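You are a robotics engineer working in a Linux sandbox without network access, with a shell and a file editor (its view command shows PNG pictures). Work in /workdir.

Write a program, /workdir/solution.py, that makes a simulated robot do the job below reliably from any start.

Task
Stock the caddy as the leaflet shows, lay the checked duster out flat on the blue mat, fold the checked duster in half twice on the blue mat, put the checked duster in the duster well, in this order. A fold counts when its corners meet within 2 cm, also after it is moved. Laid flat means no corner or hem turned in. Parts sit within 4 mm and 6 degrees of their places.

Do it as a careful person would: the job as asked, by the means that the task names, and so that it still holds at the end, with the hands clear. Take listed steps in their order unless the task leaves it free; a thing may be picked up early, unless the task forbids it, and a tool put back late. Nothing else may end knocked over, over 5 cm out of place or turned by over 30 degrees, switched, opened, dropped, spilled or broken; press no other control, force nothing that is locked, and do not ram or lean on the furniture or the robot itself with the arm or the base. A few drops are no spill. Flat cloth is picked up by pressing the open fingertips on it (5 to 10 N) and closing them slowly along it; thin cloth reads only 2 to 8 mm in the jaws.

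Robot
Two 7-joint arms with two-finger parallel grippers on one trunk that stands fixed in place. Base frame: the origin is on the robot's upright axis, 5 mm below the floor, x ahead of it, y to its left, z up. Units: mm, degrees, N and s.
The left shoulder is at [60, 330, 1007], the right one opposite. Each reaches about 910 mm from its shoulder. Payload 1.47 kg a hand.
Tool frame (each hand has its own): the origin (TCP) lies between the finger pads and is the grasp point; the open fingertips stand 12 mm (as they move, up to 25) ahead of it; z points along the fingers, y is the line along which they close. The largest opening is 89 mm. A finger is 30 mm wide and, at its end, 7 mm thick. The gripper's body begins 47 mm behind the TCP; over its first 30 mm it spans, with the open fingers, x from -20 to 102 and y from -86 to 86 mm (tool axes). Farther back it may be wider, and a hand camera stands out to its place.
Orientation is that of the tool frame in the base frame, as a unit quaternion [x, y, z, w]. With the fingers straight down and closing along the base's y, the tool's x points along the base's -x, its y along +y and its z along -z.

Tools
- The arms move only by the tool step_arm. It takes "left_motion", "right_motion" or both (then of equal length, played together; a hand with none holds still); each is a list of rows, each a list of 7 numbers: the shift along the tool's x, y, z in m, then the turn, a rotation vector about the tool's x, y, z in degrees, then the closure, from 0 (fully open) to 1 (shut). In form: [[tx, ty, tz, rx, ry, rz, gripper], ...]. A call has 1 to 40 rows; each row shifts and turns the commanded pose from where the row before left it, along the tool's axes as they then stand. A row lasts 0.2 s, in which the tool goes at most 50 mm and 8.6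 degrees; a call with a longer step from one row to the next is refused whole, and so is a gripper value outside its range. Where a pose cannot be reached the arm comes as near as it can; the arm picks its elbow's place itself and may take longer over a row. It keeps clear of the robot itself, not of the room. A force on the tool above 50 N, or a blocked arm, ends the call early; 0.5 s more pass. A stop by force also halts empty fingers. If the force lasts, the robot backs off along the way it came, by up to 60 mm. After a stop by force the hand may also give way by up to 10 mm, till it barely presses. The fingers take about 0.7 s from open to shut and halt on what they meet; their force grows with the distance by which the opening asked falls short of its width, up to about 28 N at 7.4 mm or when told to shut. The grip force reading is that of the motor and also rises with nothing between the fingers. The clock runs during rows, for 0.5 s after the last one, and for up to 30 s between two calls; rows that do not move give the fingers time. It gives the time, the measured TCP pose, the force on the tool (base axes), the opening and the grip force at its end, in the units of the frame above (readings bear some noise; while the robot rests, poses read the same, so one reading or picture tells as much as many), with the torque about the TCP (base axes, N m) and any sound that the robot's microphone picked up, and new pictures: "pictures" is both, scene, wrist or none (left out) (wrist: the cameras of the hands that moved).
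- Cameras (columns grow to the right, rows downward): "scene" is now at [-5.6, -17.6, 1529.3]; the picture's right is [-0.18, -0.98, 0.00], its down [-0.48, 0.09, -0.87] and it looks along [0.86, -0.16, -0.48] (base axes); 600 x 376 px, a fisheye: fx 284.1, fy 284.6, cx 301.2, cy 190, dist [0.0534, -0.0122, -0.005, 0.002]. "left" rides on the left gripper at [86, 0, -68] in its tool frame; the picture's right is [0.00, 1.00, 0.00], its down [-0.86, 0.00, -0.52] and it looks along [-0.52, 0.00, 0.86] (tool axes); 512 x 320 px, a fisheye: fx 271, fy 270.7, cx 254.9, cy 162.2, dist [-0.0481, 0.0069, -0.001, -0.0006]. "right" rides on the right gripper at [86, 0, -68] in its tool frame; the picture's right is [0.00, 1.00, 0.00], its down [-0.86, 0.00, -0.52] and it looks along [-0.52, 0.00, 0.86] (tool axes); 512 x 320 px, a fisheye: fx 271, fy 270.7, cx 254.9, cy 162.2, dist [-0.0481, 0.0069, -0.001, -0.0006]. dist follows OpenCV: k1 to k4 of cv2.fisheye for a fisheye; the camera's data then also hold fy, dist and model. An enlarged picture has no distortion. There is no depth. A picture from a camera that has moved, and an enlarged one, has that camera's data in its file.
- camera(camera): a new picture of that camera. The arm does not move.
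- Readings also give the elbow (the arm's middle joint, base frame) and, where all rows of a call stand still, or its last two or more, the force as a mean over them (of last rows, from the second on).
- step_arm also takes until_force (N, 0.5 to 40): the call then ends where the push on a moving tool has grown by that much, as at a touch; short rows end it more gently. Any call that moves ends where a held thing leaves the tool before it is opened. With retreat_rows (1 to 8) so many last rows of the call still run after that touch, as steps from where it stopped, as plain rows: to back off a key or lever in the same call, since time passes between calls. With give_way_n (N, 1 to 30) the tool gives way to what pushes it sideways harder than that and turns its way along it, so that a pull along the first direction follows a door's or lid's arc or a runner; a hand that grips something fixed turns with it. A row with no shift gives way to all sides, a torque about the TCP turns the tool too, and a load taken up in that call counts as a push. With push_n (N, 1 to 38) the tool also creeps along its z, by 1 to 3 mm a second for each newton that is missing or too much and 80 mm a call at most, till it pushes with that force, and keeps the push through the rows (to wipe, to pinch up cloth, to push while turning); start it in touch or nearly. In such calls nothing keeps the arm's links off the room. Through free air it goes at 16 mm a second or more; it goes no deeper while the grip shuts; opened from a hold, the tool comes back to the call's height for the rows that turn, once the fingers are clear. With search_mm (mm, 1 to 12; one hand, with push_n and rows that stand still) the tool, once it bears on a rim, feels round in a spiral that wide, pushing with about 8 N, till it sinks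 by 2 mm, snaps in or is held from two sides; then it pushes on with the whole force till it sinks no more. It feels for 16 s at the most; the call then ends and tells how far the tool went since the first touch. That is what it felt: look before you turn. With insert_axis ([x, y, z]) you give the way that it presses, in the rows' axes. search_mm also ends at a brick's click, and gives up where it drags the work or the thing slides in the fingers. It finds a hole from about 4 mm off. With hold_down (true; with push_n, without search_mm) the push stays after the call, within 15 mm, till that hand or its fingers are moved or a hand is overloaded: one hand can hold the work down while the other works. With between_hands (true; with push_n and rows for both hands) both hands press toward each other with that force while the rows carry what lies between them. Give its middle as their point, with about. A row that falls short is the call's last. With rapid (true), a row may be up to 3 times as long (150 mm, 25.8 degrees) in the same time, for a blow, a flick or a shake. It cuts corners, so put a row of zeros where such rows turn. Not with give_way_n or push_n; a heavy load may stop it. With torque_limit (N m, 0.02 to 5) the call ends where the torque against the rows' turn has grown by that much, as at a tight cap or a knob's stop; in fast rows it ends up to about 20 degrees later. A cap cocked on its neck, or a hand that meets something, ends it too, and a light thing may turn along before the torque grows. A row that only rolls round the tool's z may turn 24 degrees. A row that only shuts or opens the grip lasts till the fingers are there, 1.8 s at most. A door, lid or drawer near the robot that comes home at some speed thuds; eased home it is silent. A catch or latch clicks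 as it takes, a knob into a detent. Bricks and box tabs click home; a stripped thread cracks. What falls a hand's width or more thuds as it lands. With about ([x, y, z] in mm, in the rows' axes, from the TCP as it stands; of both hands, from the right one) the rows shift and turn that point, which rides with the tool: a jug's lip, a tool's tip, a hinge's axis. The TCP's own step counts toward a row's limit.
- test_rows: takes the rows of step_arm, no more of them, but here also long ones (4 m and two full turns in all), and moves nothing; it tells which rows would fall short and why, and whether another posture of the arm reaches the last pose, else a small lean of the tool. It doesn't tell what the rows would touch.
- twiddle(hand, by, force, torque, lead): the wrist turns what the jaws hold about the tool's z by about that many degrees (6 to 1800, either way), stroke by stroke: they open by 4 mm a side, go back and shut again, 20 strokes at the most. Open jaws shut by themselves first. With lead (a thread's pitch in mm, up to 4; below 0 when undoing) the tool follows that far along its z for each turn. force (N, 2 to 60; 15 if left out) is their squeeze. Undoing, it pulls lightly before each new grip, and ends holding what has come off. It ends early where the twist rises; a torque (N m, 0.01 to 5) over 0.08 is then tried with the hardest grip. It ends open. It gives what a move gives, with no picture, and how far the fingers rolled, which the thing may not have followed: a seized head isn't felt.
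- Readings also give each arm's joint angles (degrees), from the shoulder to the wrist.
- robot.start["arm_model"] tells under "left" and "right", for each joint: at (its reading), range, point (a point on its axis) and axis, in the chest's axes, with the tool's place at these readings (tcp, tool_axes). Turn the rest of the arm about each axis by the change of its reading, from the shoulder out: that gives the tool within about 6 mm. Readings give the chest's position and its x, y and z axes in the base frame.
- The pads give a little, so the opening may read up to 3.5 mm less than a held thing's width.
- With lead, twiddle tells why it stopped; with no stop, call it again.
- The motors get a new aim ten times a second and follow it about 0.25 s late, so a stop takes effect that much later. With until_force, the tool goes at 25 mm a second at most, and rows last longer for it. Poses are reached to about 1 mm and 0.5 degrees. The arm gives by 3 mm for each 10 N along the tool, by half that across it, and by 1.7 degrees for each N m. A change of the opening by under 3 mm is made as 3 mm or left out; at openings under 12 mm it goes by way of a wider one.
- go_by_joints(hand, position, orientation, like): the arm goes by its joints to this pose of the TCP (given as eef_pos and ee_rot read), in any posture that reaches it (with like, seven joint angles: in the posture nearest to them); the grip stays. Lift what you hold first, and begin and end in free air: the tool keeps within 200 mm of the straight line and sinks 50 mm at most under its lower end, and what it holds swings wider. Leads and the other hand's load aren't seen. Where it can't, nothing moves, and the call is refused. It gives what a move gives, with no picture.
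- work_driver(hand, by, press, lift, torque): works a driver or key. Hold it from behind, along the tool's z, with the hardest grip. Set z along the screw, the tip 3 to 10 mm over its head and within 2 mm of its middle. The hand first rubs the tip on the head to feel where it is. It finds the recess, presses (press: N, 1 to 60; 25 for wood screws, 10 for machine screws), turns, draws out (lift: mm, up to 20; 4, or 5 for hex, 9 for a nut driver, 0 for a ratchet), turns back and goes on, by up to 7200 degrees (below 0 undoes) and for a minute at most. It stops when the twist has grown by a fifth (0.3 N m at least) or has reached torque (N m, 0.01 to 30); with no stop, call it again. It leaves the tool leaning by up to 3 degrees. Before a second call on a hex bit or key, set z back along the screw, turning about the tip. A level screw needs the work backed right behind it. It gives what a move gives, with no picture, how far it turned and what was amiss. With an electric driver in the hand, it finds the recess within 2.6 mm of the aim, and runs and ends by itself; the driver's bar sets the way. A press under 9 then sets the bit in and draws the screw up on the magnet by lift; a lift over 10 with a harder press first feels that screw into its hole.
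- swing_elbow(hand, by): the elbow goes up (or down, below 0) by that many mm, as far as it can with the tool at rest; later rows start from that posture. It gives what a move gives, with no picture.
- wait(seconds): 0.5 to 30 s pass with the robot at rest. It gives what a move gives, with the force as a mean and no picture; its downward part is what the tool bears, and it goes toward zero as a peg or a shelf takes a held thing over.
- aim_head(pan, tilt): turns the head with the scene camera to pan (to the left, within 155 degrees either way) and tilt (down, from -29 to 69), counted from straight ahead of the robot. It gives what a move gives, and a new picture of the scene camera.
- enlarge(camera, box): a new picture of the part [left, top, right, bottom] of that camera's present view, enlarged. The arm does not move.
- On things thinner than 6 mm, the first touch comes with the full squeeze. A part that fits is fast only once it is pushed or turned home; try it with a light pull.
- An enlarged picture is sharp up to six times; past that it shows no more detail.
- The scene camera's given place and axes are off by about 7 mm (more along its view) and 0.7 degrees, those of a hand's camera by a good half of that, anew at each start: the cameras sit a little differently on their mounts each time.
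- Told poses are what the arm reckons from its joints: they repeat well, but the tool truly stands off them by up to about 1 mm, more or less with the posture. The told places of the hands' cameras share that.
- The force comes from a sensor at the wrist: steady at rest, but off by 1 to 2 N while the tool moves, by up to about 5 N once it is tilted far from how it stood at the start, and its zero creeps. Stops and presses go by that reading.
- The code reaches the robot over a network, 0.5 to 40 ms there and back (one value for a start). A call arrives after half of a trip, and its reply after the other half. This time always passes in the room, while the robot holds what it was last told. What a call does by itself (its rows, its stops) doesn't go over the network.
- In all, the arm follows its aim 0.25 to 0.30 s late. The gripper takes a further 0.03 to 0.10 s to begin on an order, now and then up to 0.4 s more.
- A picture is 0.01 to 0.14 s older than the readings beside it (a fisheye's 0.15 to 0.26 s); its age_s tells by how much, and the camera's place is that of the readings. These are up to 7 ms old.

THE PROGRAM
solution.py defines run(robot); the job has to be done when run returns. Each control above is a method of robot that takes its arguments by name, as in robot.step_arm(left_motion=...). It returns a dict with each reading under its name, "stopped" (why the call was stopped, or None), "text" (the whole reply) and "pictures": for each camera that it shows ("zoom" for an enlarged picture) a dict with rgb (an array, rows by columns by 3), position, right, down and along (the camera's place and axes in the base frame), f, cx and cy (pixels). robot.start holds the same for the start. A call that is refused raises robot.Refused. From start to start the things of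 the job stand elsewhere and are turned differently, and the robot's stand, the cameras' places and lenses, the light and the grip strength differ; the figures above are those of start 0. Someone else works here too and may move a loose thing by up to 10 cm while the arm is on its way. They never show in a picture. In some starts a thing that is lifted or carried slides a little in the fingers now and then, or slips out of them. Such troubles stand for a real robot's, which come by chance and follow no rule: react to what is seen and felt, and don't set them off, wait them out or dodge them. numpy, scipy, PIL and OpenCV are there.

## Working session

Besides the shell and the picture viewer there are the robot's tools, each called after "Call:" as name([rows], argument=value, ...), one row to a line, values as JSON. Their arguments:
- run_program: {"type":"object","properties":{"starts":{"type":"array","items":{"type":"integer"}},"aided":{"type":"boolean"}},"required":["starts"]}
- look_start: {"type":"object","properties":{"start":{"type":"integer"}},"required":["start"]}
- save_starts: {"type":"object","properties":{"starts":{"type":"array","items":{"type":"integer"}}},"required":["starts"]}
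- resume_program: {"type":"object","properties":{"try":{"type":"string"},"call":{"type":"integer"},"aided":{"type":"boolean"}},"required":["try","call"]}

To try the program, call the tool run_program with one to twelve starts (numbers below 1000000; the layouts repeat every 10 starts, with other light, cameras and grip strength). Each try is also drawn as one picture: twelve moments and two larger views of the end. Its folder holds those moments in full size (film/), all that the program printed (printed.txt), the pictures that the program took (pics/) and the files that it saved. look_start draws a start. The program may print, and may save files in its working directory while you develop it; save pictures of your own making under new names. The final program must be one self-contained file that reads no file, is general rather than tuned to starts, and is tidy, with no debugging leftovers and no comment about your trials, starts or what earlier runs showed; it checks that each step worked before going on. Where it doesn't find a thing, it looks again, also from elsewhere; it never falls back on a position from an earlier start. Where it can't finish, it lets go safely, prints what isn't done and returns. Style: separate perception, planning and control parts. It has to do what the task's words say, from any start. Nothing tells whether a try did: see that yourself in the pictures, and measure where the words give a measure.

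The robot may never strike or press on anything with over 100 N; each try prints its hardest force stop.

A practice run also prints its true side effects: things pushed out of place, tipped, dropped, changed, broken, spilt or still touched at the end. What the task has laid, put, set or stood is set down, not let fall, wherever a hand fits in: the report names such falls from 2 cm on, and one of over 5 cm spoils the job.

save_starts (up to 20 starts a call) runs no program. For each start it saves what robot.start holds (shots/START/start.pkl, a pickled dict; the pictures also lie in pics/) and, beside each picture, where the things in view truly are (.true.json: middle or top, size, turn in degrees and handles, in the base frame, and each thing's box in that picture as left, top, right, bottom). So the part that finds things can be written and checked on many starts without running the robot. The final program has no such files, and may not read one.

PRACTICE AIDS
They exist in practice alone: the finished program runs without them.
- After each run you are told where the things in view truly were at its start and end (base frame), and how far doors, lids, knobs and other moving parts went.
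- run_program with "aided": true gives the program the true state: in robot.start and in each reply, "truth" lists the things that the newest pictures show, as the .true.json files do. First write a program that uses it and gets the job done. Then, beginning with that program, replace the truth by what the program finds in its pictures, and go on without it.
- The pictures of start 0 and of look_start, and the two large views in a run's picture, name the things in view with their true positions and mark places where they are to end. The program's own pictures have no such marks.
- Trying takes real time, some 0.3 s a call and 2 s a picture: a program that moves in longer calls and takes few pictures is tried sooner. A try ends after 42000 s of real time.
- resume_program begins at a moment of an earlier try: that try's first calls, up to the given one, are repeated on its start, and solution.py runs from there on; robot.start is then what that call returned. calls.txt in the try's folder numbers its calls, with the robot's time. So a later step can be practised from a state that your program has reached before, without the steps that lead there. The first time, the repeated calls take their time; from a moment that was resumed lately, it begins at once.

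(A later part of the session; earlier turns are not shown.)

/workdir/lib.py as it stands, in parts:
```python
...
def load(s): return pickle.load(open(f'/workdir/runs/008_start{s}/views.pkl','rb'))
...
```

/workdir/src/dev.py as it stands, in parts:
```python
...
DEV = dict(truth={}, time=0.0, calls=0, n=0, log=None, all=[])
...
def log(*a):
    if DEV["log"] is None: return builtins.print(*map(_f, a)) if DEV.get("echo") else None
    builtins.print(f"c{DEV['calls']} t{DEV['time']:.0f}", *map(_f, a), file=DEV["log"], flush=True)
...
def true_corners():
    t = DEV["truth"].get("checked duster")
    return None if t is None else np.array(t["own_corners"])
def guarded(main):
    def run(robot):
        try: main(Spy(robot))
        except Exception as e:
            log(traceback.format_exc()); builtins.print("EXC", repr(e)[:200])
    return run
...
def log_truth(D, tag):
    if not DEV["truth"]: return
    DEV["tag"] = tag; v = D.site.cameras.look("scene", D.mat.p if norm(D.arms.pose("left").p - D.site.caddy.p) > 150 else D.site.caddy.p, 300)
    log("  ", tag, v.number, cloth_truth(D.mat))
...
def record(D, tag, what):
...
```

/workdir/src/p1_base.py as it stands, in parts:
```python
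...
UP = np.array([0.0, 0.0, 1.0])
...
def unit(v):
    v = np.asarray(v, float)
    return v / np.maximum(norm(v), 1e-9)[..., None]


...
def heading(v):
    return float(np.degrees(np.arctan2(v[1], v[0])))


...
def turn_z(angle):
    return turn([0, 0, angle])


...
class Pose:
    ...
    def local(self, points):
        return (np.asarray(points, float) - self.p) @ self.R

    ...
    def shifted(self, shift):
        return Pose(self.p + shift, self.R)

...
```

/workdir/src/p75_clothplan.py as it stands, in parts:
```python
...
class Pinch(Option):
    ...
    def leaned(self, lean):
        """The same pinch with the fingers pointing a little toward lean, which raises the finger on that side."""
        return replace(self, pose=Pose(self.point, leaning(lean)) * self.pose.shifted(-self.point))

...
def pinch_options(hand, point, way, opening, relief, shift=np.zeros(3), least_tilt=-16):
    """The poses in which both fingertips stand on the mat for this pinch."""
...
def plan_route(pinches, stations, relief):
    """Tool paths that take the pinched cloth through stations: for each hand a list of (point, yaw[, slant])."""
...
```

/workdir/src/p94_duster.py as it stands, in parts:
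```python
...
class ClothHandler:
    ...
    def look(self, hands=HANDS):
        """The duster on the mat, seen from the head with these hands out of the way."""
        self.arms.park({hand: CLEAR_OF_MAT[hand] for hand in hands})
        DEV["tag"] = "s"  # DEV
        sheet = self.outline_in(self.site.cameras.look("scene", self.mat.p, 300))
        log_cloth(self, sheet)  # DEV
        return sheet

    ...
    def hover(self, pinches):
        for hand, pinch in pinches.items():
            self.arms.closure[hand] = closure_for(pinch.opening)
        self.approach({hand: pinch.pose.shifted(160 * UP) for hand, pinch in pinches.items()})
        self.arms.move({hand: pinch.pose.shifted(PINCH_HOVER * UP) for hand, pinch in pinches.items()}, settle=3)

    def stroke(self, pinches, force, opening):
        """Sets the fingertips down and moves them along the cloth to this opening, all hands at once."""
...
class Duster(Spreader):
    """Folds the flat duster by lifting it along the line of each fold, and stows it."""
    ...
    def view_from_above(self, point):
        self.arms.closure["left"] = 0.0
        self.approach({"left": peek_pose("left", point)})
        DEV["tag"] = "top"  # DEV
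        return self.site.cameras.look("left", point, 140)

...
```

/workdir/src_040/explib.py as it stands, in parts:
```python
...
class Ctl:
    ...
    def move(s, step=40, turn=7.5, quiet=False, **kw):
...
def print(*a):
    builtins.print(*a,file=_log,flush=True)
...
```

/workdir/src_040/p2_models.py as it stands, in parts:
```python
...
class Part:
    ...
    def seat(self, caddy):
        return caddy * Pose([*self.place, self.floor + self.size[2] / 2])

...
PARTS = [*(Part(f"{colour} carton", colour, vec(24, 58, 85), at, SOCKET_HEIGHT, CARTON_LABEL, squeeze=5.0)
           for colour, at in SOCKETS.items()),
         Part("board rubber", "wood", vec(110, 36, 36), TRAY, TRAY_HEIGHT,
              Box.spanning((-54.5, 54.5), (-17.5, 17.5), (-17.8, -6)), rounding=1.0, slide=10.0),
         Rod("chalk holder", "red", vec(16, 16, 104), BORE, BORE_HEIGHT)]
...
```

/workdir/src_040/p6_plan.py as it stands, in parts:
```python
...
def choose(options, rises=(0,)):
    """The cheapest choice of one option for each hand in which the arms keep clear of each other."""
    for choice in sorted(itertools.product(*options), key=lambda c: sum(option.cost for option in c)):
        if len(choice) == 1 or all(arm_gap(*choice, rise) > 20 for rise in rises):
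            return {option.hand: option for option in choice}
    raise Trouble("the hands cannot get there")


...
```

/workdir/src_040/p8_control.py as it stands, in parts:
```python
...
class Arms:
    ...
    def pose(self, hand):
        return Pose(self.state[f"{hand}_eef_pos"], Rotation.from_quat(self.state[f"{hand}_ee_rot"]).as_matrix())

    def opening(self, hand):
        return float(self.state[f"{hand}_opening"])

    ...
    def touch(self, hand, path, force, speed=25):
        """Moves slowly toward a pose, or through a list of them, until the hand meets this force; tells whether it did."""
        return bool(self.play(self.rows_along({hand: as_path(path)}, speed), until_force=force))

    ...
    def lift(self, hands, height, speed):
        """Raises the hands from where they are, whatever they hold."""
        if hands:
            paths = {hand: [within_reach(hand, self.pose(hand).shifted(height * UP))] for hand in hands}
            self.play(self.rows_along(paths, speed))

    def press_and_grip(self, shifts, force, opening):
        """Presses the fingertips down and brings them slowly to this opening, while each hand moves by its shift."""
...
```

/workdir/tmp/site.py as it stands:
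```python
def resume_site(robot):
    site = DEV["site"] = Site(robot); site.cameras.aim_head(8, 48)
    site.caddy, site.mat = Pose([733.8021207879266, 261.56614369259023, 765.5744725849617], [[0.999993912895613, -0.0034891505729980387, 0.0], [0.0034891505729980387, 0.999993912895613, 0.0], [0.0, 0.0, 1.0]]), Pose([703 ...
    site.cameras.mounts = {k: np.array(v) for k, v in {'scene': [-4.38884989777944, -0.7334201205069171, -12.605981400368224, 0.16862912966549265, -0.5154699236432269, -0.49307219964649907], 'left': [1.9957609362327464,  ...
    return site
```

```bash
cd /workdir && cat src/p6_plan.py src/p75_clothplan.py
```

```text
# ======================================================================================
# Planning: what the arms can reach
# ======================================================================================

SHOULDERS = {"left": vec(60, 330, 1007), "right": vec(60, -330, 1007)}
FINGERS_DOWN = np.diag([1.0, -1.0, -1.0])


def leaning(lean):
    """The turn that leans downward fingers toward the level vector lean, by its length."""
    return turn([lean[1], -lean[0], 0])


def tool_pose(p, yaw=0.0, lean=(0, 0)):
    """A tool pose whose camera side points along yaw."""
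    return Pose(p, leaning(lean) @ turn_z(yaw) @ FINGERS_DOWN)


def azimuth(hand, point):
    return heading(point - SHOULDERS[hand])


def tool_coordinates(hand, pose, roll=0.0):
    """Position, yaw and lean of a tool pose, with the yaw that needs the wrist's roll nearest to roll."""
    along = pose.R[:, 2]
    lean = np.degrees(np.arccos(np.clip(-along[2], -1, 1))) * unit(along[:2])
    middle = azimuth(hand, pose.p) + roll
    return np.r_[pose.p, middle + wrap(heading(leaning(-lean) @ pose.R[:, 0]) - middle), lean]


def wrist_roll(hand, pose):
    return tool_coordinates(hand, pose)[3] - azimuth(hand, pose.p)


def wrist_place(hand, pose):
    along = pose.R[:, 2]
    flange = pose.p - 247 * along
    inward = SHOULDERS[hand] - flange
    return flange + 76 * unit(inward - (inward @ along) * along)


def spare_reach(hand, pose):
    """How much farther the arm could stretch at this tool pose; negative if it is out of reach."""
    return 640 - float(norm(wrist_place(hand, pose) - SHOULDERS[hand]))


def wrist_bend(hand, pose):
    """The angle from the tool up to the forearm; where it passes zero, the wrist flips over."""
    arm = wrist_place(hand, pose) - SHOULDERS[hand]
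    span = norm(arm)
    forearm = np.arcsin(arm[2] / span) - np.arccos(min((351 ** 2 + span ** 2 - 298 ** 2) / (2 * 351 * span), 1))
    return float(np.degrees(forearm - np.arctan2(pose.R[2, 2], pose.R[:2, 2] @ unit(arm[:2])))) - 13


def reachable(hand, pose):
    return spare_reach(hand, pose) >= 0 and wrist_bend(hand, pose) >= 8 and abs(wrist_roll(hand, pose)) <= 145


def within_reach(hand, pose):
    """The pose, leaned away from the shoulder by as little as brings it within reach."""
    for lean in range(0, 80, 2):
        leaned = Pose(pose.p, leaning(lean * toward(azimuth(hand, pose.p))) @ pose.R)
        if spare_reach(hand, leaned) >= 0:
            break
    return leaned


PARKED = {"left": tool_pose([540, 600, 1100]), "right": tool_pose([540, -590, 1100])}
PARKED_JOINTS = [-30, 15, 0, 80, 0, 85, -30]
CLEAR_OF_MAT = {"left": tool_pose([600, 400, 1080]), "right": PARKED["right"]}


class Relief:
    """The heights of the things on the table, as a map with a margin round each of them."""
    CORNER, CELL, SHAPE = vec(200, -800), 2.0, (520, 900)

    def __init__(self, mat, boxes, margin=4):
        self.mat, self.level = mat, mat.p[2]
        self.heights = np.full(self.SHAPE, self.level, np.float32)
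        for corners in sorted((box.corners() for box in boxes), key=lambda c: c[:, 2].max()):
            cells = 16 * (corners[:, :2] - self.CORNER)[:, ::-1] / self.CELL
            cv2.fillConvexPoly(self.heights, cv2.convexHull(cells.astype(np.int32)), corners[:, 2].max(), shift=4)
        across = 2 * int(margin / self.CELL) + 1
        self.heights = cv2.dilate(self.heights, cv2.getStructuringElement(cv2.MORPH_ELLIPSE, (across, across)))

    def bears(self, points):
        """Which points lie between the table's front edge, just before the mat, and the end of the arms' reach."""
        return np.abs(self.mat.local(points)[..., 0] - 35) < MAT_SIZE[0] / 2 + 75

    def clearance(self, points):
        cells = np.clip(np.rint((points[..., :2] - self.CORNER) / self.CELL), 0, np.subtract(self.SHAPE, 1)).astype(int)
        return (points[..., 2] - self.heights[cells[..., 0], cells[..., 1]]).min(-1)

    def under_hand(self, pose, opening):
        """How far the hand could sink from this pose before it touches something."""
        return self.clearance(pose(hand_points(round(opening))))


@dataclass
class Option:
    """A pose that a hand could take, and how much speaks against it."""
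    hand: str
    pose: Pose
    cost: float

    def balls(self):
        """The hand and the arm as balls (x, y, z, radius)."""
        wrist, shoulder = wrist_place(self.hand, self.pose), SHOULDERS[self.hand]
        elbow = (wrist + shoulder) / 2 + UP * np.sqrt(max(325 ** 2 - norm(wrist - shoulder) ** 2 / 4, 0))
        return np.vstack([np.column_stack([self.pose(HAND_BALLS[:, :3]), HAND_BALLS[:, 3]]),
                          np.insert(np.linspace([wrist, shoulder], elbow, 6).reshape(-1, 3), 3, ARM_RADIUS, axis=1)])


def arm_gap(a, b, rise=0):
    """The least distance between two arms, with the first raised by rise."""
    return float((norm(a.balls[:, None, :3] + rise * UP - b.balls[:, :3]) - a.balls[:, None, 3] - b.balls[:, 3]).min())


def choose(options, rises=(0,)):
    """The cheapest choice of one option for each hand in which the arms keep clear of each other."""
    for choice in sorted(itertools.product(*options), key=lambda c: sum(option.cost for option in c)):
        if len(choice) == 1 or all(arm_gap(*choice, rise) > 20 for rise in rises):
            return {option.hand: option for option in choice}
    raise Trouble("the hands cannot get there")


def moving_order(starts, paths):
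    """Whether the hands best follow their paths together or one after the other, as groups of hands."""
    def room(order):
        stands, gaps = {hand: [Option(hand, starts[hand], 0)] for hand in HANDS}, []
        for group in order:
            for hand in group:
                knots = [tool_coordinates(hand, within_reach(hand, pose)) for pose in (starts[hand], *paths[hand])]
                stands[hand] = [Option(hand, tool_pose(c[:3], c[3], c[4:]), 0)
                                for a, b in zip(knots, knots[1:]) for c in np.linspace(a, b, 9)[1:]]
            gaps += [arm_gap(*(s[min(k, len(s) - 1)] for s in stands.values())) for k in range(len(stands[group[0]]))]
            stands = {hand: s[-1:] for hand, s in stands.items()}
        return np.minimum(np.array(gaps) - 70, 0).min()

    return max([[list(paths)], *([[hand] for hand in order] for order in itertools.permutations(paths))], key=room)


# ======================================================================================
# Planning: holding the duster
# ======================================================================================

PINCH_HOVER, PINCH_OVERHANG, RELEASE_OPENING, SMOOTHING_SPAN = 70, 9, 16, 50
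DOUBLED_CLOTH, FOUR_LAYERS = 1.25, 2.75
RIDGE_LIFT, FOLD_DEPTH = 175, 28


@dataclass
class Pinch(Option):
    """A way to pinch the cloth: the fingers close along way and meet at point, while the hand moves by shift."""
    point: np.ndarray
    way: np.ndarray
    opening: float
    shift: np.ndarray
    tip: Tip = None

    @property
    def yaw(self):
        return tool_coordinates(self.hand, self.pose)[3]

    @property
    def tilt(self):
        return float(np.degrees(np.arcsin(self.pose.R[2, 0])))

    def yaw_for(self, way, point):
        """The yaw that turns the pinch this way at point, as far as the wrist rolls with ease."""
        ahead = azimuth(self.hand, point)
        return ahead + np.clip(wrap(self.yaw + heading(way) - heading(self.way) - ahead), -120, 120)

    def aimed_at(self, tip, deeper):
        """The same pinch for a tip that lies a little elsewhere, gathering so much more."""
        move = tip.p - self.tip.p + deeper * self.way
        return Pinch(self.hand, self.pose.shifted(move), self.cost, self.point + move, self.way, self.opening + deeper,
                     self.shift + deeper / 2 * self.way, tip)

    def leaned(self, lean):
        """The same pinch with the fingers pointing a little toward lean, which raises the finger on that side."""
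        return replace(self, pose=Pose(self.point, leaning(lean)) * self.pose.shifted(-self.point))

    def strain(self, way, point):
        """How hard it is on the wrist to turn the pinch this way at point."""
        roll = abs(wrap(self.yaw + heading(way) - heading(self.way) - azimuth(self.hand, point)))
        return 0.1 * roll + 0.6 * max(roll - 120, 0)


def pinch_options(hand, point, way, opening, relief, shift=np.zeros(3), least_tilt=-16):
    """The poses in which both fingertips stand on the mat for this pinch."""
    options = []
    for yaw, tilt in itertools.product(heading(way) + vec(-90, 90), range(least_tilt, 53, 4)):
        R = tool_pose(point, yaw, tilt * toward(yaw)).R
        pose = Pose(point - R @ [-13 * np.clip(R[2, 0] / 0.17, -1, 1), 0, fingertip_lead(0)], R)
        opened = pose.shifted(-shift + (fingertip_lead(opening) - fingertip_lead(0)) * -R[:, 2])
        if reachable(hand, pose) and reachable(hand, opened) and relief.under_hand(opened, opening) > -4:
            options.append(Pinch(hand, pose, abs(tilt) + 0.1 * abs(wrist_roll(hand, pose)), point, way, opening, shift))
    return options


def tip_options(hand, tip, depth, relief, goal=None):
    """The ways to gather so much cloth at a tip against the inner finger. goal tells where the tip will go."""
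    options, opening = [], depth + PINCH_OVERHANG
    for skew in range(-45, 46, 15):
        way = turn_z(skew) @ tip.inward
        for pinch in pinch_options(hand, tip.p + 7 * tip.inward + (depth - 7) * way, way, opening, relief, opening / 2 * way):
            pinch.tip = tip
            pinch.cost += skew ** 2 / 40 + (pinch.strain(goal.inward, goal.p) if goal else 0)
            options.append(pinch)
    return options


def smoothing_options(hand, start, outward, relief):
    """The ways to set the shut fingers down at start and to open them, so that one holds and one strokes outward."""
    options = []
    for skew in range(-30, 31, 15):
        shift = SMOOTHING_SPAN / 2 * turn_z(skew) @ outward
        options += [Pinch(hand, p.pose, p.cost + skew ** 2 / 30, p.point, p.way, 0, shift + 1.5 * UP).leaned(3.5 * p.way)
                    for p in pinch_options(hand, start + shift, unit(shift), SMOOTHING_SPAN, relief)]
    return options


def holding_options(pinch, relief, before, point, yaw, slant=(0, 0)):
    """The tool poses that hold the pinched cloth at point, with no part of the fingertips below it.

    slant holds the leans, along and across the pads, that suit the cloth best; before is the hand's last pose.
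    """
    held, options = pinch.pose.local(pinch.point), []
    fingers = np.vstack([box.corners() for box in hand_boxes(RELEASE_OPENING) if box.kind == "finger"])
    for change in itertools.product(range(-54, 67, 6), range(-60, 61, 6)):
        tilt, roll = np.add(slant, change)
        R = turn_z(yaw) @ leaning([0, roll]) @ leaning([tilt, 0]) @ FINGERS_DOWN
        pose = Pose(at_height(point - R @ held, point[2] - (fingers @ R[2]).min()), R)
        if reachable(pinch.hand, pose) and relief.under_hand(pose, RELEASE_OPENING) > 0:
            swing = np.degrees(norm(R[:, 2] - before.R[:, 2]))
            options.append(Option(pinch.hand, pose, norm(change) ** 2 + 0.5 * swing ** 2))
    return options


def plan_route(pinches, stations, relief):
    """Tool paths that take the pinched cloth through stations: for each hand a list of (point, yaw[, slant])."""
    paths = {hand: [pinch.pose] for hand, pinch in pinches.items()}
    for step in zip(*(stations[hand] for hand in pinches)):
        chosen = choose([holding_options(pinch, relief, paths[hand][-1], *station)
                         for (hand, pinch), station in zip(pinches.items(), step)])
        for hand, option in chosen.items():
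            paths[hand].append(option.pose)
    return {hand: path[1:] for hand, path in paths.items()}


def plan_fold(ends, opening, goal, slope, rolls, relief):
    """Pinches and paths for a fold: the hands lift a ridge by its ends, so that the halves hang side by side.

    They turn it anticlockwise as needed and trail it down the slope, along the x of goal, where the ridge comes to lie.
    """
    middle, way = (ends["left"] + ends["right"]) / 2, unit(np.cross(ends["left"] - ends["right"], UP))
    spin = 45 + wrap(goal.yaw - heading(way) - 45, 180)
    options = [pinch_options(hand, point, way, opening, relief, least_tilt=-24) for hand, point in ends.items()]
    for pinch in itertools.chain(*options):
        pinch.cost += pinch.tilt ** 2 / 20 + 10 * max(abs(pinch.yaw + spin - azimuth(pinch.hand, goal.p)) - 125, 0)
    pinches, top = choose(options), middle + RIDGE_LIFT * UP
    line = [goal([x, 0, z]) for x, z in slope]
    steps = [(top + share * (line[0] - top), share) for share in np.arange(5) / 5] + [(point, 1) for point in line]
    stations = {}
    for hand, pinch in pinches.items():
        roll = -rolls[hand] * toward(pinch.yaw + spin + 90) @ goal.R[:, 0]
        stations[hand] = [(point + turn_z(share * spin) @ (pinch.point - middle), pinch.yaw + share * spin,
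                           (pinch.tilt, share * roll)) for point, share in steps]
    return pinches, plan_route(pinches, stations, relief)


def plan_stowing(edge, way, caddy, relief):
    """Pinch and path for the left hand to take a fold, at edge and closing along way, and trail it into the well."""
    opening = FOLD_DEPTH + PINCH_OVERHANG
    options = pinch_options("left", edge + FOLD_DEPTH * way, way, opening, relief, opening / 2 * way)
    for pinch in options:
        pinch.cost += pinch.strain(-caddy.R[:, 1], caddy.p)
    # The inner finger stands on four layers, and the outer one has to reach down to the mat.
    pinch = choose([options])["left"].leaned(6 * way)
    yaw, start = pinch.yaw_for(-caddy.R[:, 1], caddy.p), pinch.point + 22 * UP
    line = [caddy([0, y, z]) for y, z in ((-185, 50), (-110, 60), (-40, 48), (40, 25), (68, 5))]
    stations = [(start + share * (line[0] - start), pinch.yaw + share * (yaw - pinch.yaw)) for share in np.arange(4) / 4]
    stations = [(*station, (pinch.tilt, 0)) for station in stations + [(point, yaw) for point in line]]
    return {"left": pinch}, plan_route({"left": pinch}, {"left": stations}, relief)


def peek_pose(hand, point):
    """A tool pose that puts the hand's camera straight above point."""
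    yaw = azimuth(hand, point)
    for tilt in range(20, 60, 4):
        R = tool_pose(point, yaw, tilt * toward(yaw)).R
        pose = Pose(point + 210 * UP - R @ CAMERA_PLACE, R)
        if spare_reach(hand, pose) >= 0:
            break
    return pose


def fold_misfit(corners):
    """How far apart corners that lie like this would end up after a perfect first fold."""
    line = unit(corners[2] + corners[3] - corners[0] - corners[1])
    return max(abs((corners[1] - corners[0]) @ line), abs((corners[2] - corners[3]) @ line))
```

```bash
cd /workdir && cat src/p8_control.py src/p90_site.py src/dev.py src/explib.py; cat build.sh last.sh sm.sh lg.sh; cat tmp/site.py | cut -c1-200
```

```text
# ======================================================================================
# Control: arms and cameras
# ======================================================================================

ROW_TIME, ROWS_PER_CALL, ROW_TURN = 0.2, 40, 8.0


def closure_for(opening):
    return float(np.clip(1 - opening / MAX_OPENING, 0, 1))


def as_path(poses):
    return poses if isinstance(poses, list) else [poses]


class Arms:
    """Moves the hands through tool poses given in the base frame."""

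    def __init__(self, robot):
        self.robot, self.state = robot, dict(robot.start)
        self.closure = {hand: 1.0 if self.state[f"{hand}_grip_force"] > 5 else closure_for(self.opening(hand))
                        for hand in HANDS}
        self.aims = {}

    def pose(self, hand):
        return Pose(self.state[f"{hand}_eef_pos"], Rotation.from_quat(self.state[f"{hand}_ee_rot"]).as_matrix())

    def opening(self, hand):
        return float(self.state[f"{hand}_opening"])

    def force(self, hand):
        return vec(*self.state[f"{hand}_ft_force"])

    def shape(self, hand):
        return [box.placed(self.pose(hand)) for box in hand_boxes(self.opening(hand))]

    def coordinates(self, hand):
        """Where the next rows begin: under a load that bends the arm, this is its last aim and not its reading."""
        roll = self.state[f"{hand}_joint angles"][6] * (1 if hand == "left" else -1)
        return tool_coordinates(hand, self.aims.pop(hand, self.pose(hand)), roll)

    def play(self, rows, **options):
        """Runs rows for one hand or both; gives the reason if they were stopped."""
        for first in range(0, max(map(len, rows.values())), ROWS_PER_CALL):
            motions = {f"{hand}_motion": np.array(r[first:first + ROWS_PER_CALL], float).tolist()
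                       for hand, r in rows.items()}
            self.state.update(self.robot.step_arm(**motions, **options))
            if self.state["stopped"]:
                if "as much as was asked" not in self.state["stopped"]: log("   STOPPED:", self.state["stopped"][:150], [self.force(h) for h in rows])  # DEV
                return self.state["stopped"]
        return None

    def rows_along(self, paths, speed):
        """Rows that lead the hands through their waypoints in step with each other."""
        knots = {hand: np.array([self.coordinates(hand), *(tool_coordinates(hand, pose) for pose in path)])
                 for hand, path in paths.items()}
        legs = np.array([np.diff(k, axis=0) for k in knots.values()])
        lengths = np.maximum(norm(legs[..., :3]) / (speed * ROW_TIME),
                             (np.abs(legs[..., 3]) + norm(legs[..., 4:])) / ROW_TURN).max(0)
        times = np.r_[0, np.cumsum(lengths + 1e-6)]
        ticks = np.linspace(0, times[-1], int(np.ceil(times[-1])) + 1)
        rows = {}
        for hand, knot in knots.items():
            poses = [tool_pose(c[:3], c[3], c[4:]) for c in np.array([np.interp(ticks, times, k) for k in knot.T]).T]
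            steps = [a.inverse() * b for a, b in zip(poses, poses[1:])]
            rows[hand] = [[*s.p / 1000, *Rotation.from_matrix(s.R).as_rotvec(degrees=True), self.closure[hand]]
                          for s in steps]
        return rows

    def still(self, hand, count):
        return [[0] * 6 + [self.closure[hand]]] * count

    def move(self, paths, speed=230, settle=2, loaded=False):
        """Moves through free air; each hand is given a pose or a list of them, and leans where it must."""
        paths = {hand: [within_reach(hand, pose) for pose in as_path(path)] for hand, path in paths.items()}
        rows = self.rows_along(paths, speed)
        stopped = self.play({hand: r + self.still(hand, settle) for hand, r in rows.items()})
        if stopped:
            raise Trouble(f"a move was {stopped}")
        for hand, path in paths.items():
            miss, twist = norm(self.pose(hand).p - path[-1].p), angle_between(self.pose(hand).R, path[-1].R)
            if miss > 3 + 9 * loaded or twist > 1.5 + loaded: log("   off", hand, tool_coordinates(hand, path[-1]), miss, twist, spare_reach(hand, path[-1]), self.state[f"{hand}_joint angles"], [l for l in self.state["text"].split("\n") if not l.startswith(("left_", "right_", "time", "chest", "head")) and "allow a turn" not in l][:2])  # DEV
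            if miss > 25 or twist > 8:
                raise Trouble(f"the {hand} hand fell short of its aim")
            if loaded:
                self.aims[hand] = path[-1]

    def travel(self, paths, settle=2):
        """Moves hands that are not tied to each other, in an order that keeps the arms apart."""
        paths = {hand: as_path(path) for hand, path in paths.items()}
        for group in moving_order({hand: self.pose(hand) for hand in HANDS}, paths):
            self.move({hand: paths[hand] for hand in group}, settle=settle)

    def park(self, poses):
        """Moves to these poses, high over the table, and there restores a posture that has drifted."""
        for attempt in range(2):
            try:
                self.travel(poses)
            except Trouble:
                if attempt:
                    raise
            for hand, pose in poses.items():
                joints = self.state[f"{hand}_joint angles"]
                if joints[1] < 0 or abs(joints[2]) > 30 or joints[5] < 0:
                    self.restore(hand, pose)
            if all(norm(self.pose(hand).p - pose.p) < 25 for hand, pose in poses.items()):
                return

    def restore(self, hand, pose):
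        before = self.state[f"{hand}_joint angles"]  # DEV
        with contextlib.suppress(self.robot.Refused):
            self.state.update(self.robot.go_by_joints(hand=hand, position=pose.p.tolist(), like=PARKED_JOINTS,
                                                      orientation=Rotation.from_matrix(pose.R).as_quat().tolist()))
        log("   restore", hand, np.round(before), np.round(self.state[f"{hand}_joint angles"]), self.state["stopped"])  # DEV

    def touch(self, hand, path, force, speed=25):
        """Moves slowly toward a pose, or through a list of them, until the hand meets this force; tells whether it did."""
        return bool(self.play(self.rows_along({hand: as_path(path)}, speed), until_force=force))

    def grip(self, openings, rows=1):
        """Sets the openings of the hands, spread over so many rows."""
        ramps = {hand: np.linspace(self.closure[hand], closure_for(width), rows + 1)[1:]
                 for hand, width in openings.items()}
        self.closure.update({hand: ramp[-1] for hand, ramp in ramps.items()})
        return self.play({hand: [[0] * 6 + [c] for c in ramp] for hand, ramp in ramps.items()})

    def lift(self, hands, height, speed):
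        """Raises the hands from where they are, whatever they hold."""
        if hands:
            paths = {hand: [within_reach(hand, self.pose(hand).shifted(height * UP))] for hand in hands}
            self.play(self.rows_along(paths, speed))

    def press_and_grip(self, shifts, force, opening):
        """Presses the fingertips down and brings them slowly to this opening, while each hand moves by its shift."""
        count, rows = 1 + int(max(abs(self.opening(hand) - opening) for hand in shifts) / 3.5), {}
        for hand, shift in shifts.items():
            step = self.pose(hand).R.T @ shift / count / 1000
            ramp = np.linspace(self.closure[hand], closure_for(opening), count + 1)[1:]
            rows[hand] = self.still(hand, 4) + [[*step, 0, 0, 0, closure] for closure in ramp]
            self.closure[hand] = ramp[-1]
            rows[hand] += self.still(hand, 2)
        down = unit(-sum(self.pose(hand).R[2] for hand in shifts))
        return self.play(rows, push_n=force, insert_axis=down.tolist())


class Cameras:
    """Takes enlarged pictures and keeps what is known of each camera's mounting error and colour cast."""

    def __init__(self, robot, arms):
        self.robot, self.arms = robot, arms
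        self.mounts = {name: np.zeros(6) for name in ("scene", *HANDS)}
        self.whites, self.lenses, self.places = {}, {}, {}
        for hand in HANDS:
            picture = robot.start["pictures"].get(hand) or robot.camera(camera=hand)["pictures"][hand]
            self.lenses[hand], self.places[hand] = picture, arms.pose(hand).inverse() * told_pose(picture)

    def aim_head(self, pan, tilt):
        self.lenses["scene"] = self.robot.aim_head(pan=pan, tilt=tilt)["pictures"]["scene"]
        self.places["scene"] = told_pose(self.lenses["scene"])

    def look(self, name, target, radius):
        """An enlarged view of what lies within radius of target."""
        lens = self.lenses[name]
        local = (self.arms.pose(name) * self.places[name] if name in HANDS else self.places[name]).local(target)
        size = vec(*lens["rgb"].shape[1::-1])
        half = np.clip(lens["f"] * np.arctan2(radius, norm(local)), size[0] / 12, size[1] / 2)
        middle = np.clip(fisheye_pixel(lens, local), half, size - half)
        box = [int(round(v)) for v in (*(middle - half), *(middle + half))]
        picture = self.robot.enlarge(camera=name, box=box)["pictures"]["zoom"]
        view = View(picture, self.mounts[name], screens=[box for hand in HANDS for box in self.arms.shape(hand)])
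        view.balance(self.whites.setdefault(name, white_point(view)))
        keep_view(name, picture, view, self)  # DEV
        return view


# ======================================================================================
# The job: finding the workplace
# ======================================================================================

WORK_AHEAD = vec(700, 150, 755)


class Site:
    """The robot with its workplace: where the caddy and the mat are, and how the cameras sit."""

    def __init__(self, robot):
        self.arms = Arms(robot)
        self.cameras = Cameras(robot, self.arms)
        self.caddy = self.mat = None
        self.parts = {}

    def obstacles(self, without=None):
        """The boxes of the caddy, its board and the parts as last seen."""
        return ([box.placed(self.caddy) for box in CADDY + BOARD]
                + [part.box(pose) for part, pose in self.parts.items() if part is not without])

    def relief(self, more=(), without=None, margin=4):
        return Relief(self.mat, [*self.obstacles(without), *more], margin)

    def follow_caddy(self, view):
        """Takes note if the caddy has been shifted."""
        hidden_by = [part.box(pose) for part, pose in self.parts.items()]
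        frame, support = fit_model(view, self.caddy, CADDY_RIMS, (5, 3, 2), (10, 10, 0.01, 2), hidden_by)
        log("caddy", frame.p - self.caddy.p, frame.yaw - self.caddy.yaw, support)  # DEV
        if support < 0.5:
            guess = match_model(view, CADDY_MODEL, self.caddy, (290, 400), (0,), range(-30, 31, 2))
            frame, support = fit_model(view, guess, CADDY_RIMS, (8, 5, 3, 2), (30, 30, 0.01, 5), hidden_by)
        if support > 0.5 and norm(frame(CADDY[0].corners()) - self.caddy(CADDY[0].corners())).max() > 1.5:
            self.caddy = frame

    def survey(self):
        self.arms.park(PARKED)
        for pan, tilt in ((8, 48), (25, 44), (-12, 44)):
            self.cameras.aim_head(pan, tilt)
            view = self.cameras.look("scene", turn_z(pan - 8) @ WORK_AHEAD, 650)
            around, yaws = Pose(WORK_AHEAD), range(-20, 21, 2)
            self.caddy = match_model(view, CADDY_MODEL, around, (400, 800), (0,), yaws)
            self.mat = match_model(view, MAT_MODEL, around.shifted(TABLE_LEVEL * UP), (400, 900), (0,), yaws)
            if self.calibrate_hands() and self.calibrate_head():
                return
        raise Trouble("the caddy and the mat were not found")

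    def calibrate_hands(self):
        """The left camera looks at the caddy and the right one at the mat, each from four sides."""
        frames = {"left": self.caddy * Pose([0, 130, 0]), "right": self.mat * Pose([0, 0, 65])}
        views = {hand: [] for hand in HANDS}
        for at, yaw, lean in (((-70, -30, 200), -80, (10, -12)), ((-180, 0, 210), 0, (58, 0)),
                              ((-70, 30, 200), 80, (10, 12)), ((-60, 0, 200), 0, (25, 0))):
            self.arms.move({hand: within_reach(hand, frames[hand] * tool_pose(at, yaw, lean)) for hand in HANDS},
                           settle=3)
            for hand in HANDS:
                views[hand].append(self.cameras.look(hand, frames[hand].p, 300))
        supports = self.fit_hands(views)
        log("hands", supports, self.cameras.mounts, off_truth(self.caddy, "duster well"), off_truth(self.mat, "blue mat"))  # DEV
        self.arms.park(PARKED)
        return min(supports) > 0.55

    def fit_hands(self, views):
        mounts = self.cameras.mounts
        mounts["left"], self.caddy, first = calibrate(views["left"], CADDY_MODEL, self.caddy, 24)
        level = Pose([*self.mat.p[:2], self.caddy.p[2] + TABLE_LEVEL], self.mat.R)
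        mounts["right"], self.mat, second = calibrate(views["right"], MAT_MODEL, level, 0)
        return first, second

    def calibrate_head(self):
        """Finds the head camera's mounting error from the caddy and the mat, whose places are known by now."""
        views = [self.cameras.look("scene", self.caddy([0, 70, 0]), 270), self.cameras.look("scene", self.mat.p, 320)]
        self.cameras.mounts["scene"], support = fit_mount(views, (CADDY_MODEL, MAT_MODEL), (self.caddy, self.mat))
        log("head", support, self.cameras.mounts["scene"])  # DEV
        return support > 0.55


# ---------------- DEV ONLY ----------------
import pickle, builtins, time, traceback, os
np.set_printoptions(precision=1, suppress=True, linewidth=200)
DEV = dict(truth={}, time=0.0, calls=0, n=0, log=None, all=[])
def _f(a):
    if isinstance(a, (float, np.floating)): return f"{a:.2f}"
    if isinstance(a, Pose): return f"<{a.p} yaw {a.yaw:.1f} z {a.R[:,2].round(2).tolist()}>"
    if isinstance(a, (list, tuple)): return "[" + " ".join(_f(x) for x in a) + "]"
    if isinstance(a, dict): return "{" + " ".join(f"{k}:{_f(x)}" for k, x in a.items()) + "}"
    return str(a)
def log(*a):
    if DEV["log"] is None: return builtins.print(*map(_f, a)) if DEV.get("echo") else None
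    builtins.print(f"c{DEV['calls']} t{DEV['time']:.0f}", *map(_f, a), file=DEV["log"], flush=True)
class Spy:
    def __init__(self, robot):
        self.robot, self.start, self.Refused = robot, robot.start, robot.Refused
        DEV["log"] = open("log.txt", "w"); self.note(robot.start)
    def note(self, r):
        DEV["time"] = r.get("time", DEV["time"])
        if "left_elbow" in r:
            with open("states.pkl", "ab") as f: pickle.dump(dict(call=DEV["calls"], **{k: v for k, v in r.items() if k.startswith(("left_", "right_"))}), f)
        if r.get("pictures") and r.get("truth"):
            DEV["all"] = r["truth"]
            for t in r["truth"]: DEV["truth"][t["name"]] = t
    def __getattr__(self, name):
        def call(**kw):
            r = getattr(self.robot, name)(**kw); DEV["calls"] += 1; self.note(r); return r
        return call
def keep_view(name, picture, view, cams):
    DEV["n"] += 1; view.number = DEV["n"]
    site = DEV.get("site")
    fr = {k: (f.p, f.R) for k, f in (("caddy", site.caddy), ("mat", site.mat)) if f is not None} if site else {}
    pic = dict(picture); pic["rgb"] = cv2.imencode(".png", picture["rgb"])[1]
    pickle.dump(dict(name=name, picture=pic, mount=cams.mounts[name], mounts=cams.mounts, white=cams.whites[name], truth=DEV["all"], call=DEV["calls"], tag=DEV.get("tag"),
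                     hands={h: (cams.arms.pose(h).p, cams.arms.pose(h).R, cams.arms.opening(h)) for h in HANDS}, **fr), open(f"v{DEV['n']:03d}.pkl", "wb"))
def true_frame(name):
    t = DEV["truth"].get(name)
    return t and Pose(t["top"], turn_z(t["yaw"] + 90))
def off_truth(frame, name):
    t = true_frame(name)
    return None if t is None else np.r_[frame.p - t.p, wrap(frame.yaw - t.yaw)]
def true_corners():
    t = DEV["truth"].get("checked duster")
    return None if t is None else np.array(t["own_corners"])
def guarded(main):
    def run(robot):
        try: main(Spy(robot))
        except Exception as e:
            log(traceback.format_exc()); builtins.print("EXC", repr(e)[:200])
    return run
def cloth_truth(mat):
    t = DEV["truth"].get("checked duster")
    return "" if t is None else str(mat.local(true_corners()).round().astype(int).tolist()).replace(" ", "") + f" open {t['lies_open']} top {int(t['top_z'] - mat.p[2])}"
def log_cloth(D, sheet):
    log("LOOK", sheet.view.number, f"share {sheet.share:.2f}", sheet.sides().round().astype(int), f"rag {sheet.raggedness():.0f}", "|", cloth_truth(D.mat))
def log_truth(D, tag):
    if not DEV["truth"]: return
    DEV["tag"] = tag; v = D.site.cameras.look("scene", D.mat.p if norm(D.arms.pose("left").p - D.site.caddy.p) > 150 else D.site.caddy.p, 300)
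    log("  ", tag, v.number, cloth_truth(D.mat))
def spread_of(tag):
    K = true_corners(); d = norm(K[:, None] - K); M = DEV["site"].mat; L = M.local(K)
    if tag == "F1":
        o = np.argsort(L[:, 1]); log("RESULT F1", (L[o[0]] - L[o[1]]).round(), (L[o[2]] - L[o[3]]).round(), round(d[o[0], o[1]]), round(d[o[2], o[3]]))
    else: log("RESULT", tag, round(d.max()), str((L - at_height(L.mean(0), L[:, 2].min())).round().astype(int).tolist()).replace(" ", ""))
def part_error(part, pose, full=False):
    T = [t for t in DEV["all"] if t["name"].split()[-1] == part.name.split()[-1]]
    if pose is None or not T: return "-"
    t = min(T, key=lambda t: norm(pose.p - t["centre"])); tilt = np.degrees(np.arccos(np.clip(pose.R[2, 2], -1, 1)))
    if full: return f"{pose.p - t['centre']} yaw {wrap(pose.yaw - t['yaw'] + 90, 180):.1f} tilt {tilt:.0f}/{t['tilt']}"
    return f"{norm(pose.p - t['centre']):.1f}" + (f"(t{tilt:.0f}/{t['tilt']})" if abs(tilt - t["tilt"]) > 3 else "")
def record(D, tag, what):
    if not DEV["truth"]: return
    rec = dict(tag=tag, call=DEV["calls"], V={k: DEV.get(k) for k in ("mode", "op1", "op2", "shift1", "shift2")})
    if tag == "pinched":
        log_truth(D, tag); rec.update(points={h: D.mat.local(p.point) for h, p in what.items()}, tilt={h: p.tilt for h, p in what.items()}, op={h: D.arms.opening(h) for h in what})
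    elif tag == "FLAT": rec.update(seen=D.mat.local([c.p for c in what]), blunt=[c.bluntness for c in what])
    else: rec.update(seen=D.mat.local([c.p for c in what.corners]), share=what.share, rag=what.raggedness())
    K = D.mat.local(true_corners()); t = DEV["truth"]["checked duster"]; rec.update(K=K, n=DEV["n"], open=t["lies_open"], top=t["top_z"] - D.mat.p[2])
    d = norm(K[:, None] - K)
    if tag in ("F1", "F2", "WELL"): log("RESULT", tag, np.sort(d, 1)[:, 1].max().round() if tag == "F1" else d.max().round())
    with open("rec.pkl", "ab") as f: pickle.dump(rec, f)
    if tag == "F1" and DEV.get("more"):
        for c in what.corners[2:]:
            with contextlib.suppress(Trouble): D.peek(c)
import numpy as np, pickle, time, cv2
from scipy.spatial.transform import Rotation as Rot, Slerp

def orient(o):
    """o = (yaw, tx, ty): tool x heading, lean of fingers toward +x, +y in degrees."""
    return Rot.from_rotvec([o[2], -o[1], 0], degrees=True) * Rot.from_euler('z', o[0], degrees=True) * Rot.from_quat([1, 0, 0, 0])

def project(pic, P):
    d = np.asarray(P, float) - pic['position']
    x, y, z = d @ pic['right'], d @ pic['down'], d @ pic['along']
    if pic.get('model') == 'fisheye':
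        r = np.hypot(x, y) + 1e-9; t = np.arctan2(r, z); k = pic['dist']
        td = t * (1 + k[0]*t**2 + k[1]*t**4 + k[2]*t**6 + k[3]*t**8)
        return np.stack([pic['cx'] + pic['f']*td*x/r, pic['cy'] + pic['fy']*td*y/r], -1)
    return np.stack([pic['cx'] + pic['f']*x/z, pic['cy'] + pic['f']*y/z], -1)

class Ctl:
    def __init__(s, robot):
        s.r = robot; s.last = robot.start
        s.p = {h: np.array(robot.start[h+'_eef_pos'], float) for h in ('left','right')}
        s.o = {}
        for h in s.p:
            R=Rot.from_quat(robot.start[h+'_ee_rot']); z=R.apply([0,0,1])
            a=np.degrees(np.arccos(min(1,-z[2]))); n=np.hypot(z[0],z[1])+1e-9
            tx,ty=a*z[0]/n,a*z[1]/n
            x=(Rot.from_rotvec([ty,-tx,0],degrees=True).inv()*R).apply([1,0,0])
            yaw=np.degrees(np.arctan2(x[1],x[0]))
            j=robot.start[h+'_joint angles'][6]
            guess = (j-30) if h=='left' else -(j-30)
            yaw += 360*np.round((guess-yaw)/360)
            s.o[h]=np.array([yaw,tx,ty])
        s.g = {h: (1.0 if robot.start[h+'_grip_force']>5 else 1-robot.start[h+'_opening']/89) for h in s.p}
        s.g = {h: float(np.clip(v,0,1)) for h,v in s.g.items()}
    def rows(s, h, p, o, n):
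        p0,o0 = s.p[h], s.o[h]
        out=[]; pp,Rp=p0,orient(o0)
        for i in range(1,n+1):
            pi = p0+(p-p0)*i/n; Ri = orient(o0+(o-o0)*i/n)
            out.append([*(Rp.inv().apply(pi-pp)/1000), *(Rp.inv()*Ri).as_rotvec(degrees=True), s.g[h]])
            pp,Rp=pi,Ri
        s.p[h],s.o[h]=p,o
        return [[float(v) for v in r] for r in out]
    def move(s, step=40, turn=7.5, quiet=False, **kw):
        tg={}
        for h in ('left','right'):
            if h in kw:
                p,o=kw.pop(h)
                tg[h]=(s.p[h] if p is None else np.array(p,float), s.o[h] if o is None else np.array(o,float))
        n=int(max(max(1,np.ceil(np.linalg.norm(p-s.p[h])/step),np.ceil((abs(o[0]-s.o[h][0])+np.linalg.norm((o-s.o[h])[1:]))/turn)) for h,(p,o) in tg.items()))
        rows={h:s.rows(h,p,o,n) for h,(p,o) in tg.items()}
        for i in range(0,n,40):
            s.last=s.r.step_arm(**{h+'_motion':v[i:i+40] for h,v in rows.items()},**kw)
            if s.last['stopped']: break
        for h in tg:
            if not quiet: s.say(h)
            if s.last['stopped']: s.p[h]=np.array(s.last[h+'_eef_pos'])
        return s.last
    def say(s,h):
        L=s.last
        print(L['time'],h,s.p[h].round(1),s.o[h].round(),'->',L[h+'_eef_pos'],'dR %.1f'%np.degrees((orient(s.o[h]).inv()*Rot.from_quat(L[h+'_ee_rot'])).magnitude()),'F',L[h+'_ft_force'],'op',L[h+'_opening'],L[h+'_grip_force'],'j',np.round(L[h+'_joint angles']),L['stopped'])
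    def grip(s,h,opening,n=1,**kw):
        g=float(np.clip(1-opening/89,0,1))
        s.last=s.r.step_arm(**{h+'_motion':[[0,0,0,0,0,0,float(s.g[h]+(g-s.g[h])*(i+1)/n)] for i in range(n)]},**kw)
        s.g[h]=g; s.say(h)
        return s.last
    def zoom(s,cam,pic,P,half):
        u=project(pic,P)
        H,W=pic['rgb'].shape[:2]
        return s.r.enlarge(camera=cam,box=[int(max(0,u[0]-half)),int(max(0,u[1]-half)),int(min(W,u[0]+half)),int(min(H,u[1]+half))])
def thing(r,name):
    return [t for t in r['truth'] if t['name']==name]
import builtins
_log=open('log.txt','w')
def print(*a):
    builtins.print(*a,file=_log,flush=True)
def corners(r):
    t=thing(r,'checked duster')
    if not t: return None
    print('   corners',t[0]['own_corners'],t[0]['lies_open'],t[0]['top_z'])
    return np.array(t[0]['own_corners'])
def pinch(c,h,push=6,n=8):
    g0=c.g[h]
    rows=[[0,0,0,0,0,0,g0]]*5+[[0,0,0,0,0,0,float(g0+(1-g0)*(i+1)/n)] for i in range(n)]+[[0,0,0,0,0,0,1.0]]*2
    c.last=c.r.step_arm(**{h+'_motion':rows},push_n=push); c.g[h]=1.0
    c.say(h); c.p[h]=np.array(c.last[h+'_eef_pos'])
#!/bin/bash
# build.sh exp/NAME.py -> dev build with that run(); build.sh final -> stripped build
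cd /workdir
if [ "$1" = final ]; then cat src/p[0-9]*.py | grep -v '# DEV' > solution.py
else cat src/p[0-9]*.py src/dev.py "$@" > solution.py; fi
python3 -m py_compile solution.py && wc -l solution.py
#!/bin/bash
# last.sh [views] : log of the newest run and a montage
cd /workdir; r=$(ls runs | tail -1); echo $r; tail -n +4 runs/$r/log.txt | grep -vE '^    |^  File|restore| off ' | cut -c1-${2:-170}; [ -n "$1" ] && python3 pick.py 300 4 $r:$1 2>&1 | tail -1
#!/bin/bash
for d in /workdir/runs/$1*; do echo "== ${d##*/} rounds $(grep -c ' width ' $d/log.txt) smooth $(grep -c ' smooth ' $d/log.txt)"; grep -E 'STOCKED|TROUBLE|FLAT|RESULT|Error|Trouble:|STOPPED' $d/log.txt | sed 's/<run_path>.Trouble: //' | cut -c1-${2:-130}; done
#!/bin/bash
for d in /workdir/runs/$1*; do echo "== ${d##*/}"; grep -v ' off .*\[\]$' $d/log.txt | grep -v '^    ' | grep -Ev "${2:-zzzz}" | cut -c1-${3:-230}; done
def resume_site(robot):
    site = DEV["site"] = Site(robot); site.cameras.aim_head(8, 48)
    site.caddy, site.mat = Pose([733.8021207879266, 261.56614369259023, 765.5744725849617], [[0.999993912895613, -0.0034891505729980387, 0.0], [0.0034891505729980387, 0.999993912895613, 0.0], [0.0, 0.
    site.cameras.mounts = {k: np.array(v) for k, v in {'scene': [-4.38884989777944, -0.7334201205069171, -12.605981400368224, 0.16862912966549265, -0.5154699236432269, -0.49307219964649907], 'left': [
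    return site
```

```bash
cd /workdir && cat exp/z.py exp/g4.py; cat pick.py; python3 - <<'E'
import pickle,glob
v=pickle.load(open(sorted(glob.glob('runs/049_start54/v*.pkl'))[-1],'rb'))
print([t for t in v['truth'] if 'duster' in t['name']])
E
```

```text
def zfold(D, strip, op=34, tail=7, lean=0, force=7, inset=(18, 10), y=None, tag="F2", back=38):
    A, M = D.arms, D.mat; c = [k.p for k in strip.corners]
    way = unit(c[1] + c[2] - c[0] - c[3]); line = np.cross(UP, way); depth = op + tail
    ends = {"left": c[3] - inset[0] * line + depth * way, "right": c[0] + inset[1] * line + depth * way}
    options = [pinch_options(h, p, way, op, D.relief, op / 2 * way, least_tilt=-24) for h, p in ends.items()]
    for p in itertools.chain(*options): p.cost += p.tilt ** 2 * (p.hand == "left")
    P = {h: p.leaned(lean * way) for h, p in choose(options).items()}
    K0 = true_corners(); held = np.argsort(K0[:, 0])[:2]; free = np.argsort(K0[:, 0])[2:]
    D.hover(P); D.stroke(P, force, 0); record(D, "pinched", P)
    mid = (ends["left"] + ends["right"]) / 2; m = M.local(mid); y = m[1] if y is None else y; spin = M.yaw - heading(way)
    def route(points, spin=spin):
        return plan_route(P, {h: [(M(q) + turn_z(spin) @ (p.point - mid), p.yaw + spin, (p.tilt, 0)) for q in points] for h, p in P.items()}, D.relief)
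    A.move(route([(m[0] + 20, m[1], 120), (m[0] + 60, y, 275), (-245, y, 275), (-245, y, 190), (-120, y, 100), (0, y, 75), (85, y, 75), (-15, y, 105)]), speed=110, loaded=True, settle=3)
    log_truth(D, "half"); DEV["tag"] = "free"; f = true_corners()[free].mean(0); D.site.cameras.look("left", f, 90)
    t = M.local(f + turn_z(spin) @ (mid - K0[held].mean(0)))
    A.move(route([(t[0] + 50, t[1], 60), (t[0] + 15, t[1], 25), (t[0], t[1], 14)]), speed=70, settle=3); log_truth(D, "down")
    for h in P: A.touch(h, A.pose(h).shifted(-25 * UP), 2, speed=12)
    A.press_and_grip({h: -back / 2 * D.ahead for h in P}, 4, back); A.lift(P, 30, 50); A.lift(P, 150, 200)
    square = D.look(); record(D, tag, square); D.view_from_above(square.middle); return square
def main(robot):
    site = resume_site(robot); site.parts = {p: p.seat(site.caddy) for p in PARTS}; D = Duster(site); A = D.arms
    zfold(D, D.look(), op=44, tail=22, lean=0)
run = guarded(main)
"""pick.py size cols run:n,n,n[:crop] ..."""
from lib import *
size,cols=int(sys.argv[1]),int(sys.argv[2]); ims=[]
for a in sys.argv[3:]:
    r,ns=a.split(':')
    for n in ns.split(','):
        z=n.endswith('z'); v=lv(r,int(n.rstrip('z'))); im=bright(v.img).copy(); K=tk(v)
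        for k,c in zip(K,((0,255,0),(255,0,255),(0,255,255),(255,255,255))): cv2.circle(im,tuple(int(a) for a in np.clip(v.project(k),-99,999)),2 if z else 3,c,-1)
        if z:
            t=[t for t in v.d['truth'] if t['name']=='checked duster'][0]; u=v.project(np.array(t['centre'])); h=int(max(np.abs(v.project(np.array(t['corners']))-u).max()*1.25,70)); im=cv2.getRectSubPix(im,(2*h,2*h),tuple(map(float,u)))
        im=cv2.resize(im,(size,size),interpolation=cv2.INTER_AREA); cv2.putText(im,f"{r.split('start')[-1]}:{n} {v.d['tag']}",(2,12),0,.42,(255,0,255),1); ims.append(im)
mont(ims,'/workdir/tmp/a.png',cols)
[{'name': 'checked duster', 'centre': [723.0, 276.0, 767.0], 'corners': [[679.0, 365.0, 773.0], [646.0, 221.0, 766.0], [780.0, 194.0, 770.0], [805.0, 328.0, 768.0]], 'top_z': 781.0, 'own_corners': [[646.0, 221.0, 766.0], [653.0, 231.0, 768.0], [642.0, 230.0, 764.0], [651.0, 229.0, 772.0]], 'lies_open': 0.25}, {'name': 'duster well', 'top': [735.0, 261.0, 763.0], 'size': [210.0, 210.0], 'yaw': -90.0}]
```

```bash
cd /workdir && cat > exp/z.py <<'E'
def zfold(D, strip, op=34, tail=7, lean=0, force=7, inset=(18, 10), y=None, tag="F2", more=2, sym=False, fback=4):
    A, M = D.arms, D.mat; c = [k.p for k in strip.corners]
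    way = unit(c[1] + c[2] - c[0] - c[3]); line = np.cross(UP, way); depth = op + tail; at = depth - sym * op / 2
    ends = {"left": c[3] - inset[0] * line + at * way, "right": c[0] + inset[1] * line + at * way}
    options = [pinch_options(h, p, way, op, D.relief, (1 - sym) * op / 2 * way, least_tilt=-24) for h, p in ends.items()]
    for p in itertools.chain(*options): p.cost += p.tilt ** 2 * (p.hand == "left")
    P = {h: p.leaned(lean * way) for h, p in choose(options).items()}
    K0 = true_corners(); held = np.argsort(K0[:, 0])[:2]; free = np.argsort(K0[:, 0])[2:]
    D.hover(P); D.stroke(P, force, 0); record(D, "pinched", P)
    if A.opening("left") < 2.7: DEV["tag"] = "miss"; D.site.cameras.look("left", ends["left"], 60); D.site.cameras.look("scene", ends["left"], 60)
    mid = (ends["left"] + ends["right"]) / 2; m = M.local(mid); y = m[1] if y is None else y; spin = M.yaw - heading(way)
    def route(points, spin=spin):
        return plan_route(P, {h: [(M(q) + turn_z(spin) @ (p.point - mid), p.yaw + spin, (p.tilt, 0)) for q in points] for h, p in P.items()}, D.relief)
    L = 290 - depth; xc = 35
    A.move(route([(m[0] + 20, m[1], 100), (m[0] + 60, y, L + 20), (-245, y, L + 20)]), speed=110, loaded=True, settle=3); log_truth(D, "hang"); log("op", A.opening("left"), A.opening("right"))
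    A.move(route([(-245, y, L - 70), (-120, y, 80), (0, y, 55), (xc + L - 143 - 30, y, 55), (xc, y, L - 143 - 5)]), speed=110, loaded=True, settle=3)
    log_truth(D, "half"); DEV["tag"] = "free"; f = true_corners()[free].mean(0); D.site.cameras.look("left", f, 90)
    t = M.local(f + turn_z(spin) @ (mid + (depth - at) * way - K0[held].mean(0)))
    A.move(route([(t[0] + 20, t[1], 30), (t[0], t[1], 14)]), speed=70, settle=3); log_truth(D, "down")
    for h in P: A.touch(h, A.pose(h).shifted(-25 * UP), 2, speed=12)
    back = op + more
    A.press_and_grip({h: -back / 2 * D.ahead for h in P}, fback, back); A.lift(P, 30, 50); A.lift(P, 150, 200)
    square = D.look(); record(D, tag, square); D.view_from_above(square.middle); return square
E
cat > mk.sh <<'E'
#!/bin/bash
# mk.sh LIB 'python line(s)': resume build
cd /workdir; cat > exp/g4.py <<F
def main(robot):
    site = resume_site(robot); site.parts = {p: p.seat(site.caddy) for p in PARTS}; D = Duster(site); A = D.arms; M = D.mat
    $2
run = guarded(main)
F
./build.sh tmp/site.py $1 exp/g4.py >/dev/null
E
chmod +x mk.sh; ./mk.sh exp/z.py 'zfold(D, D.look(), op=66, tail=8, force=8)'
```

```text
(no output)
```

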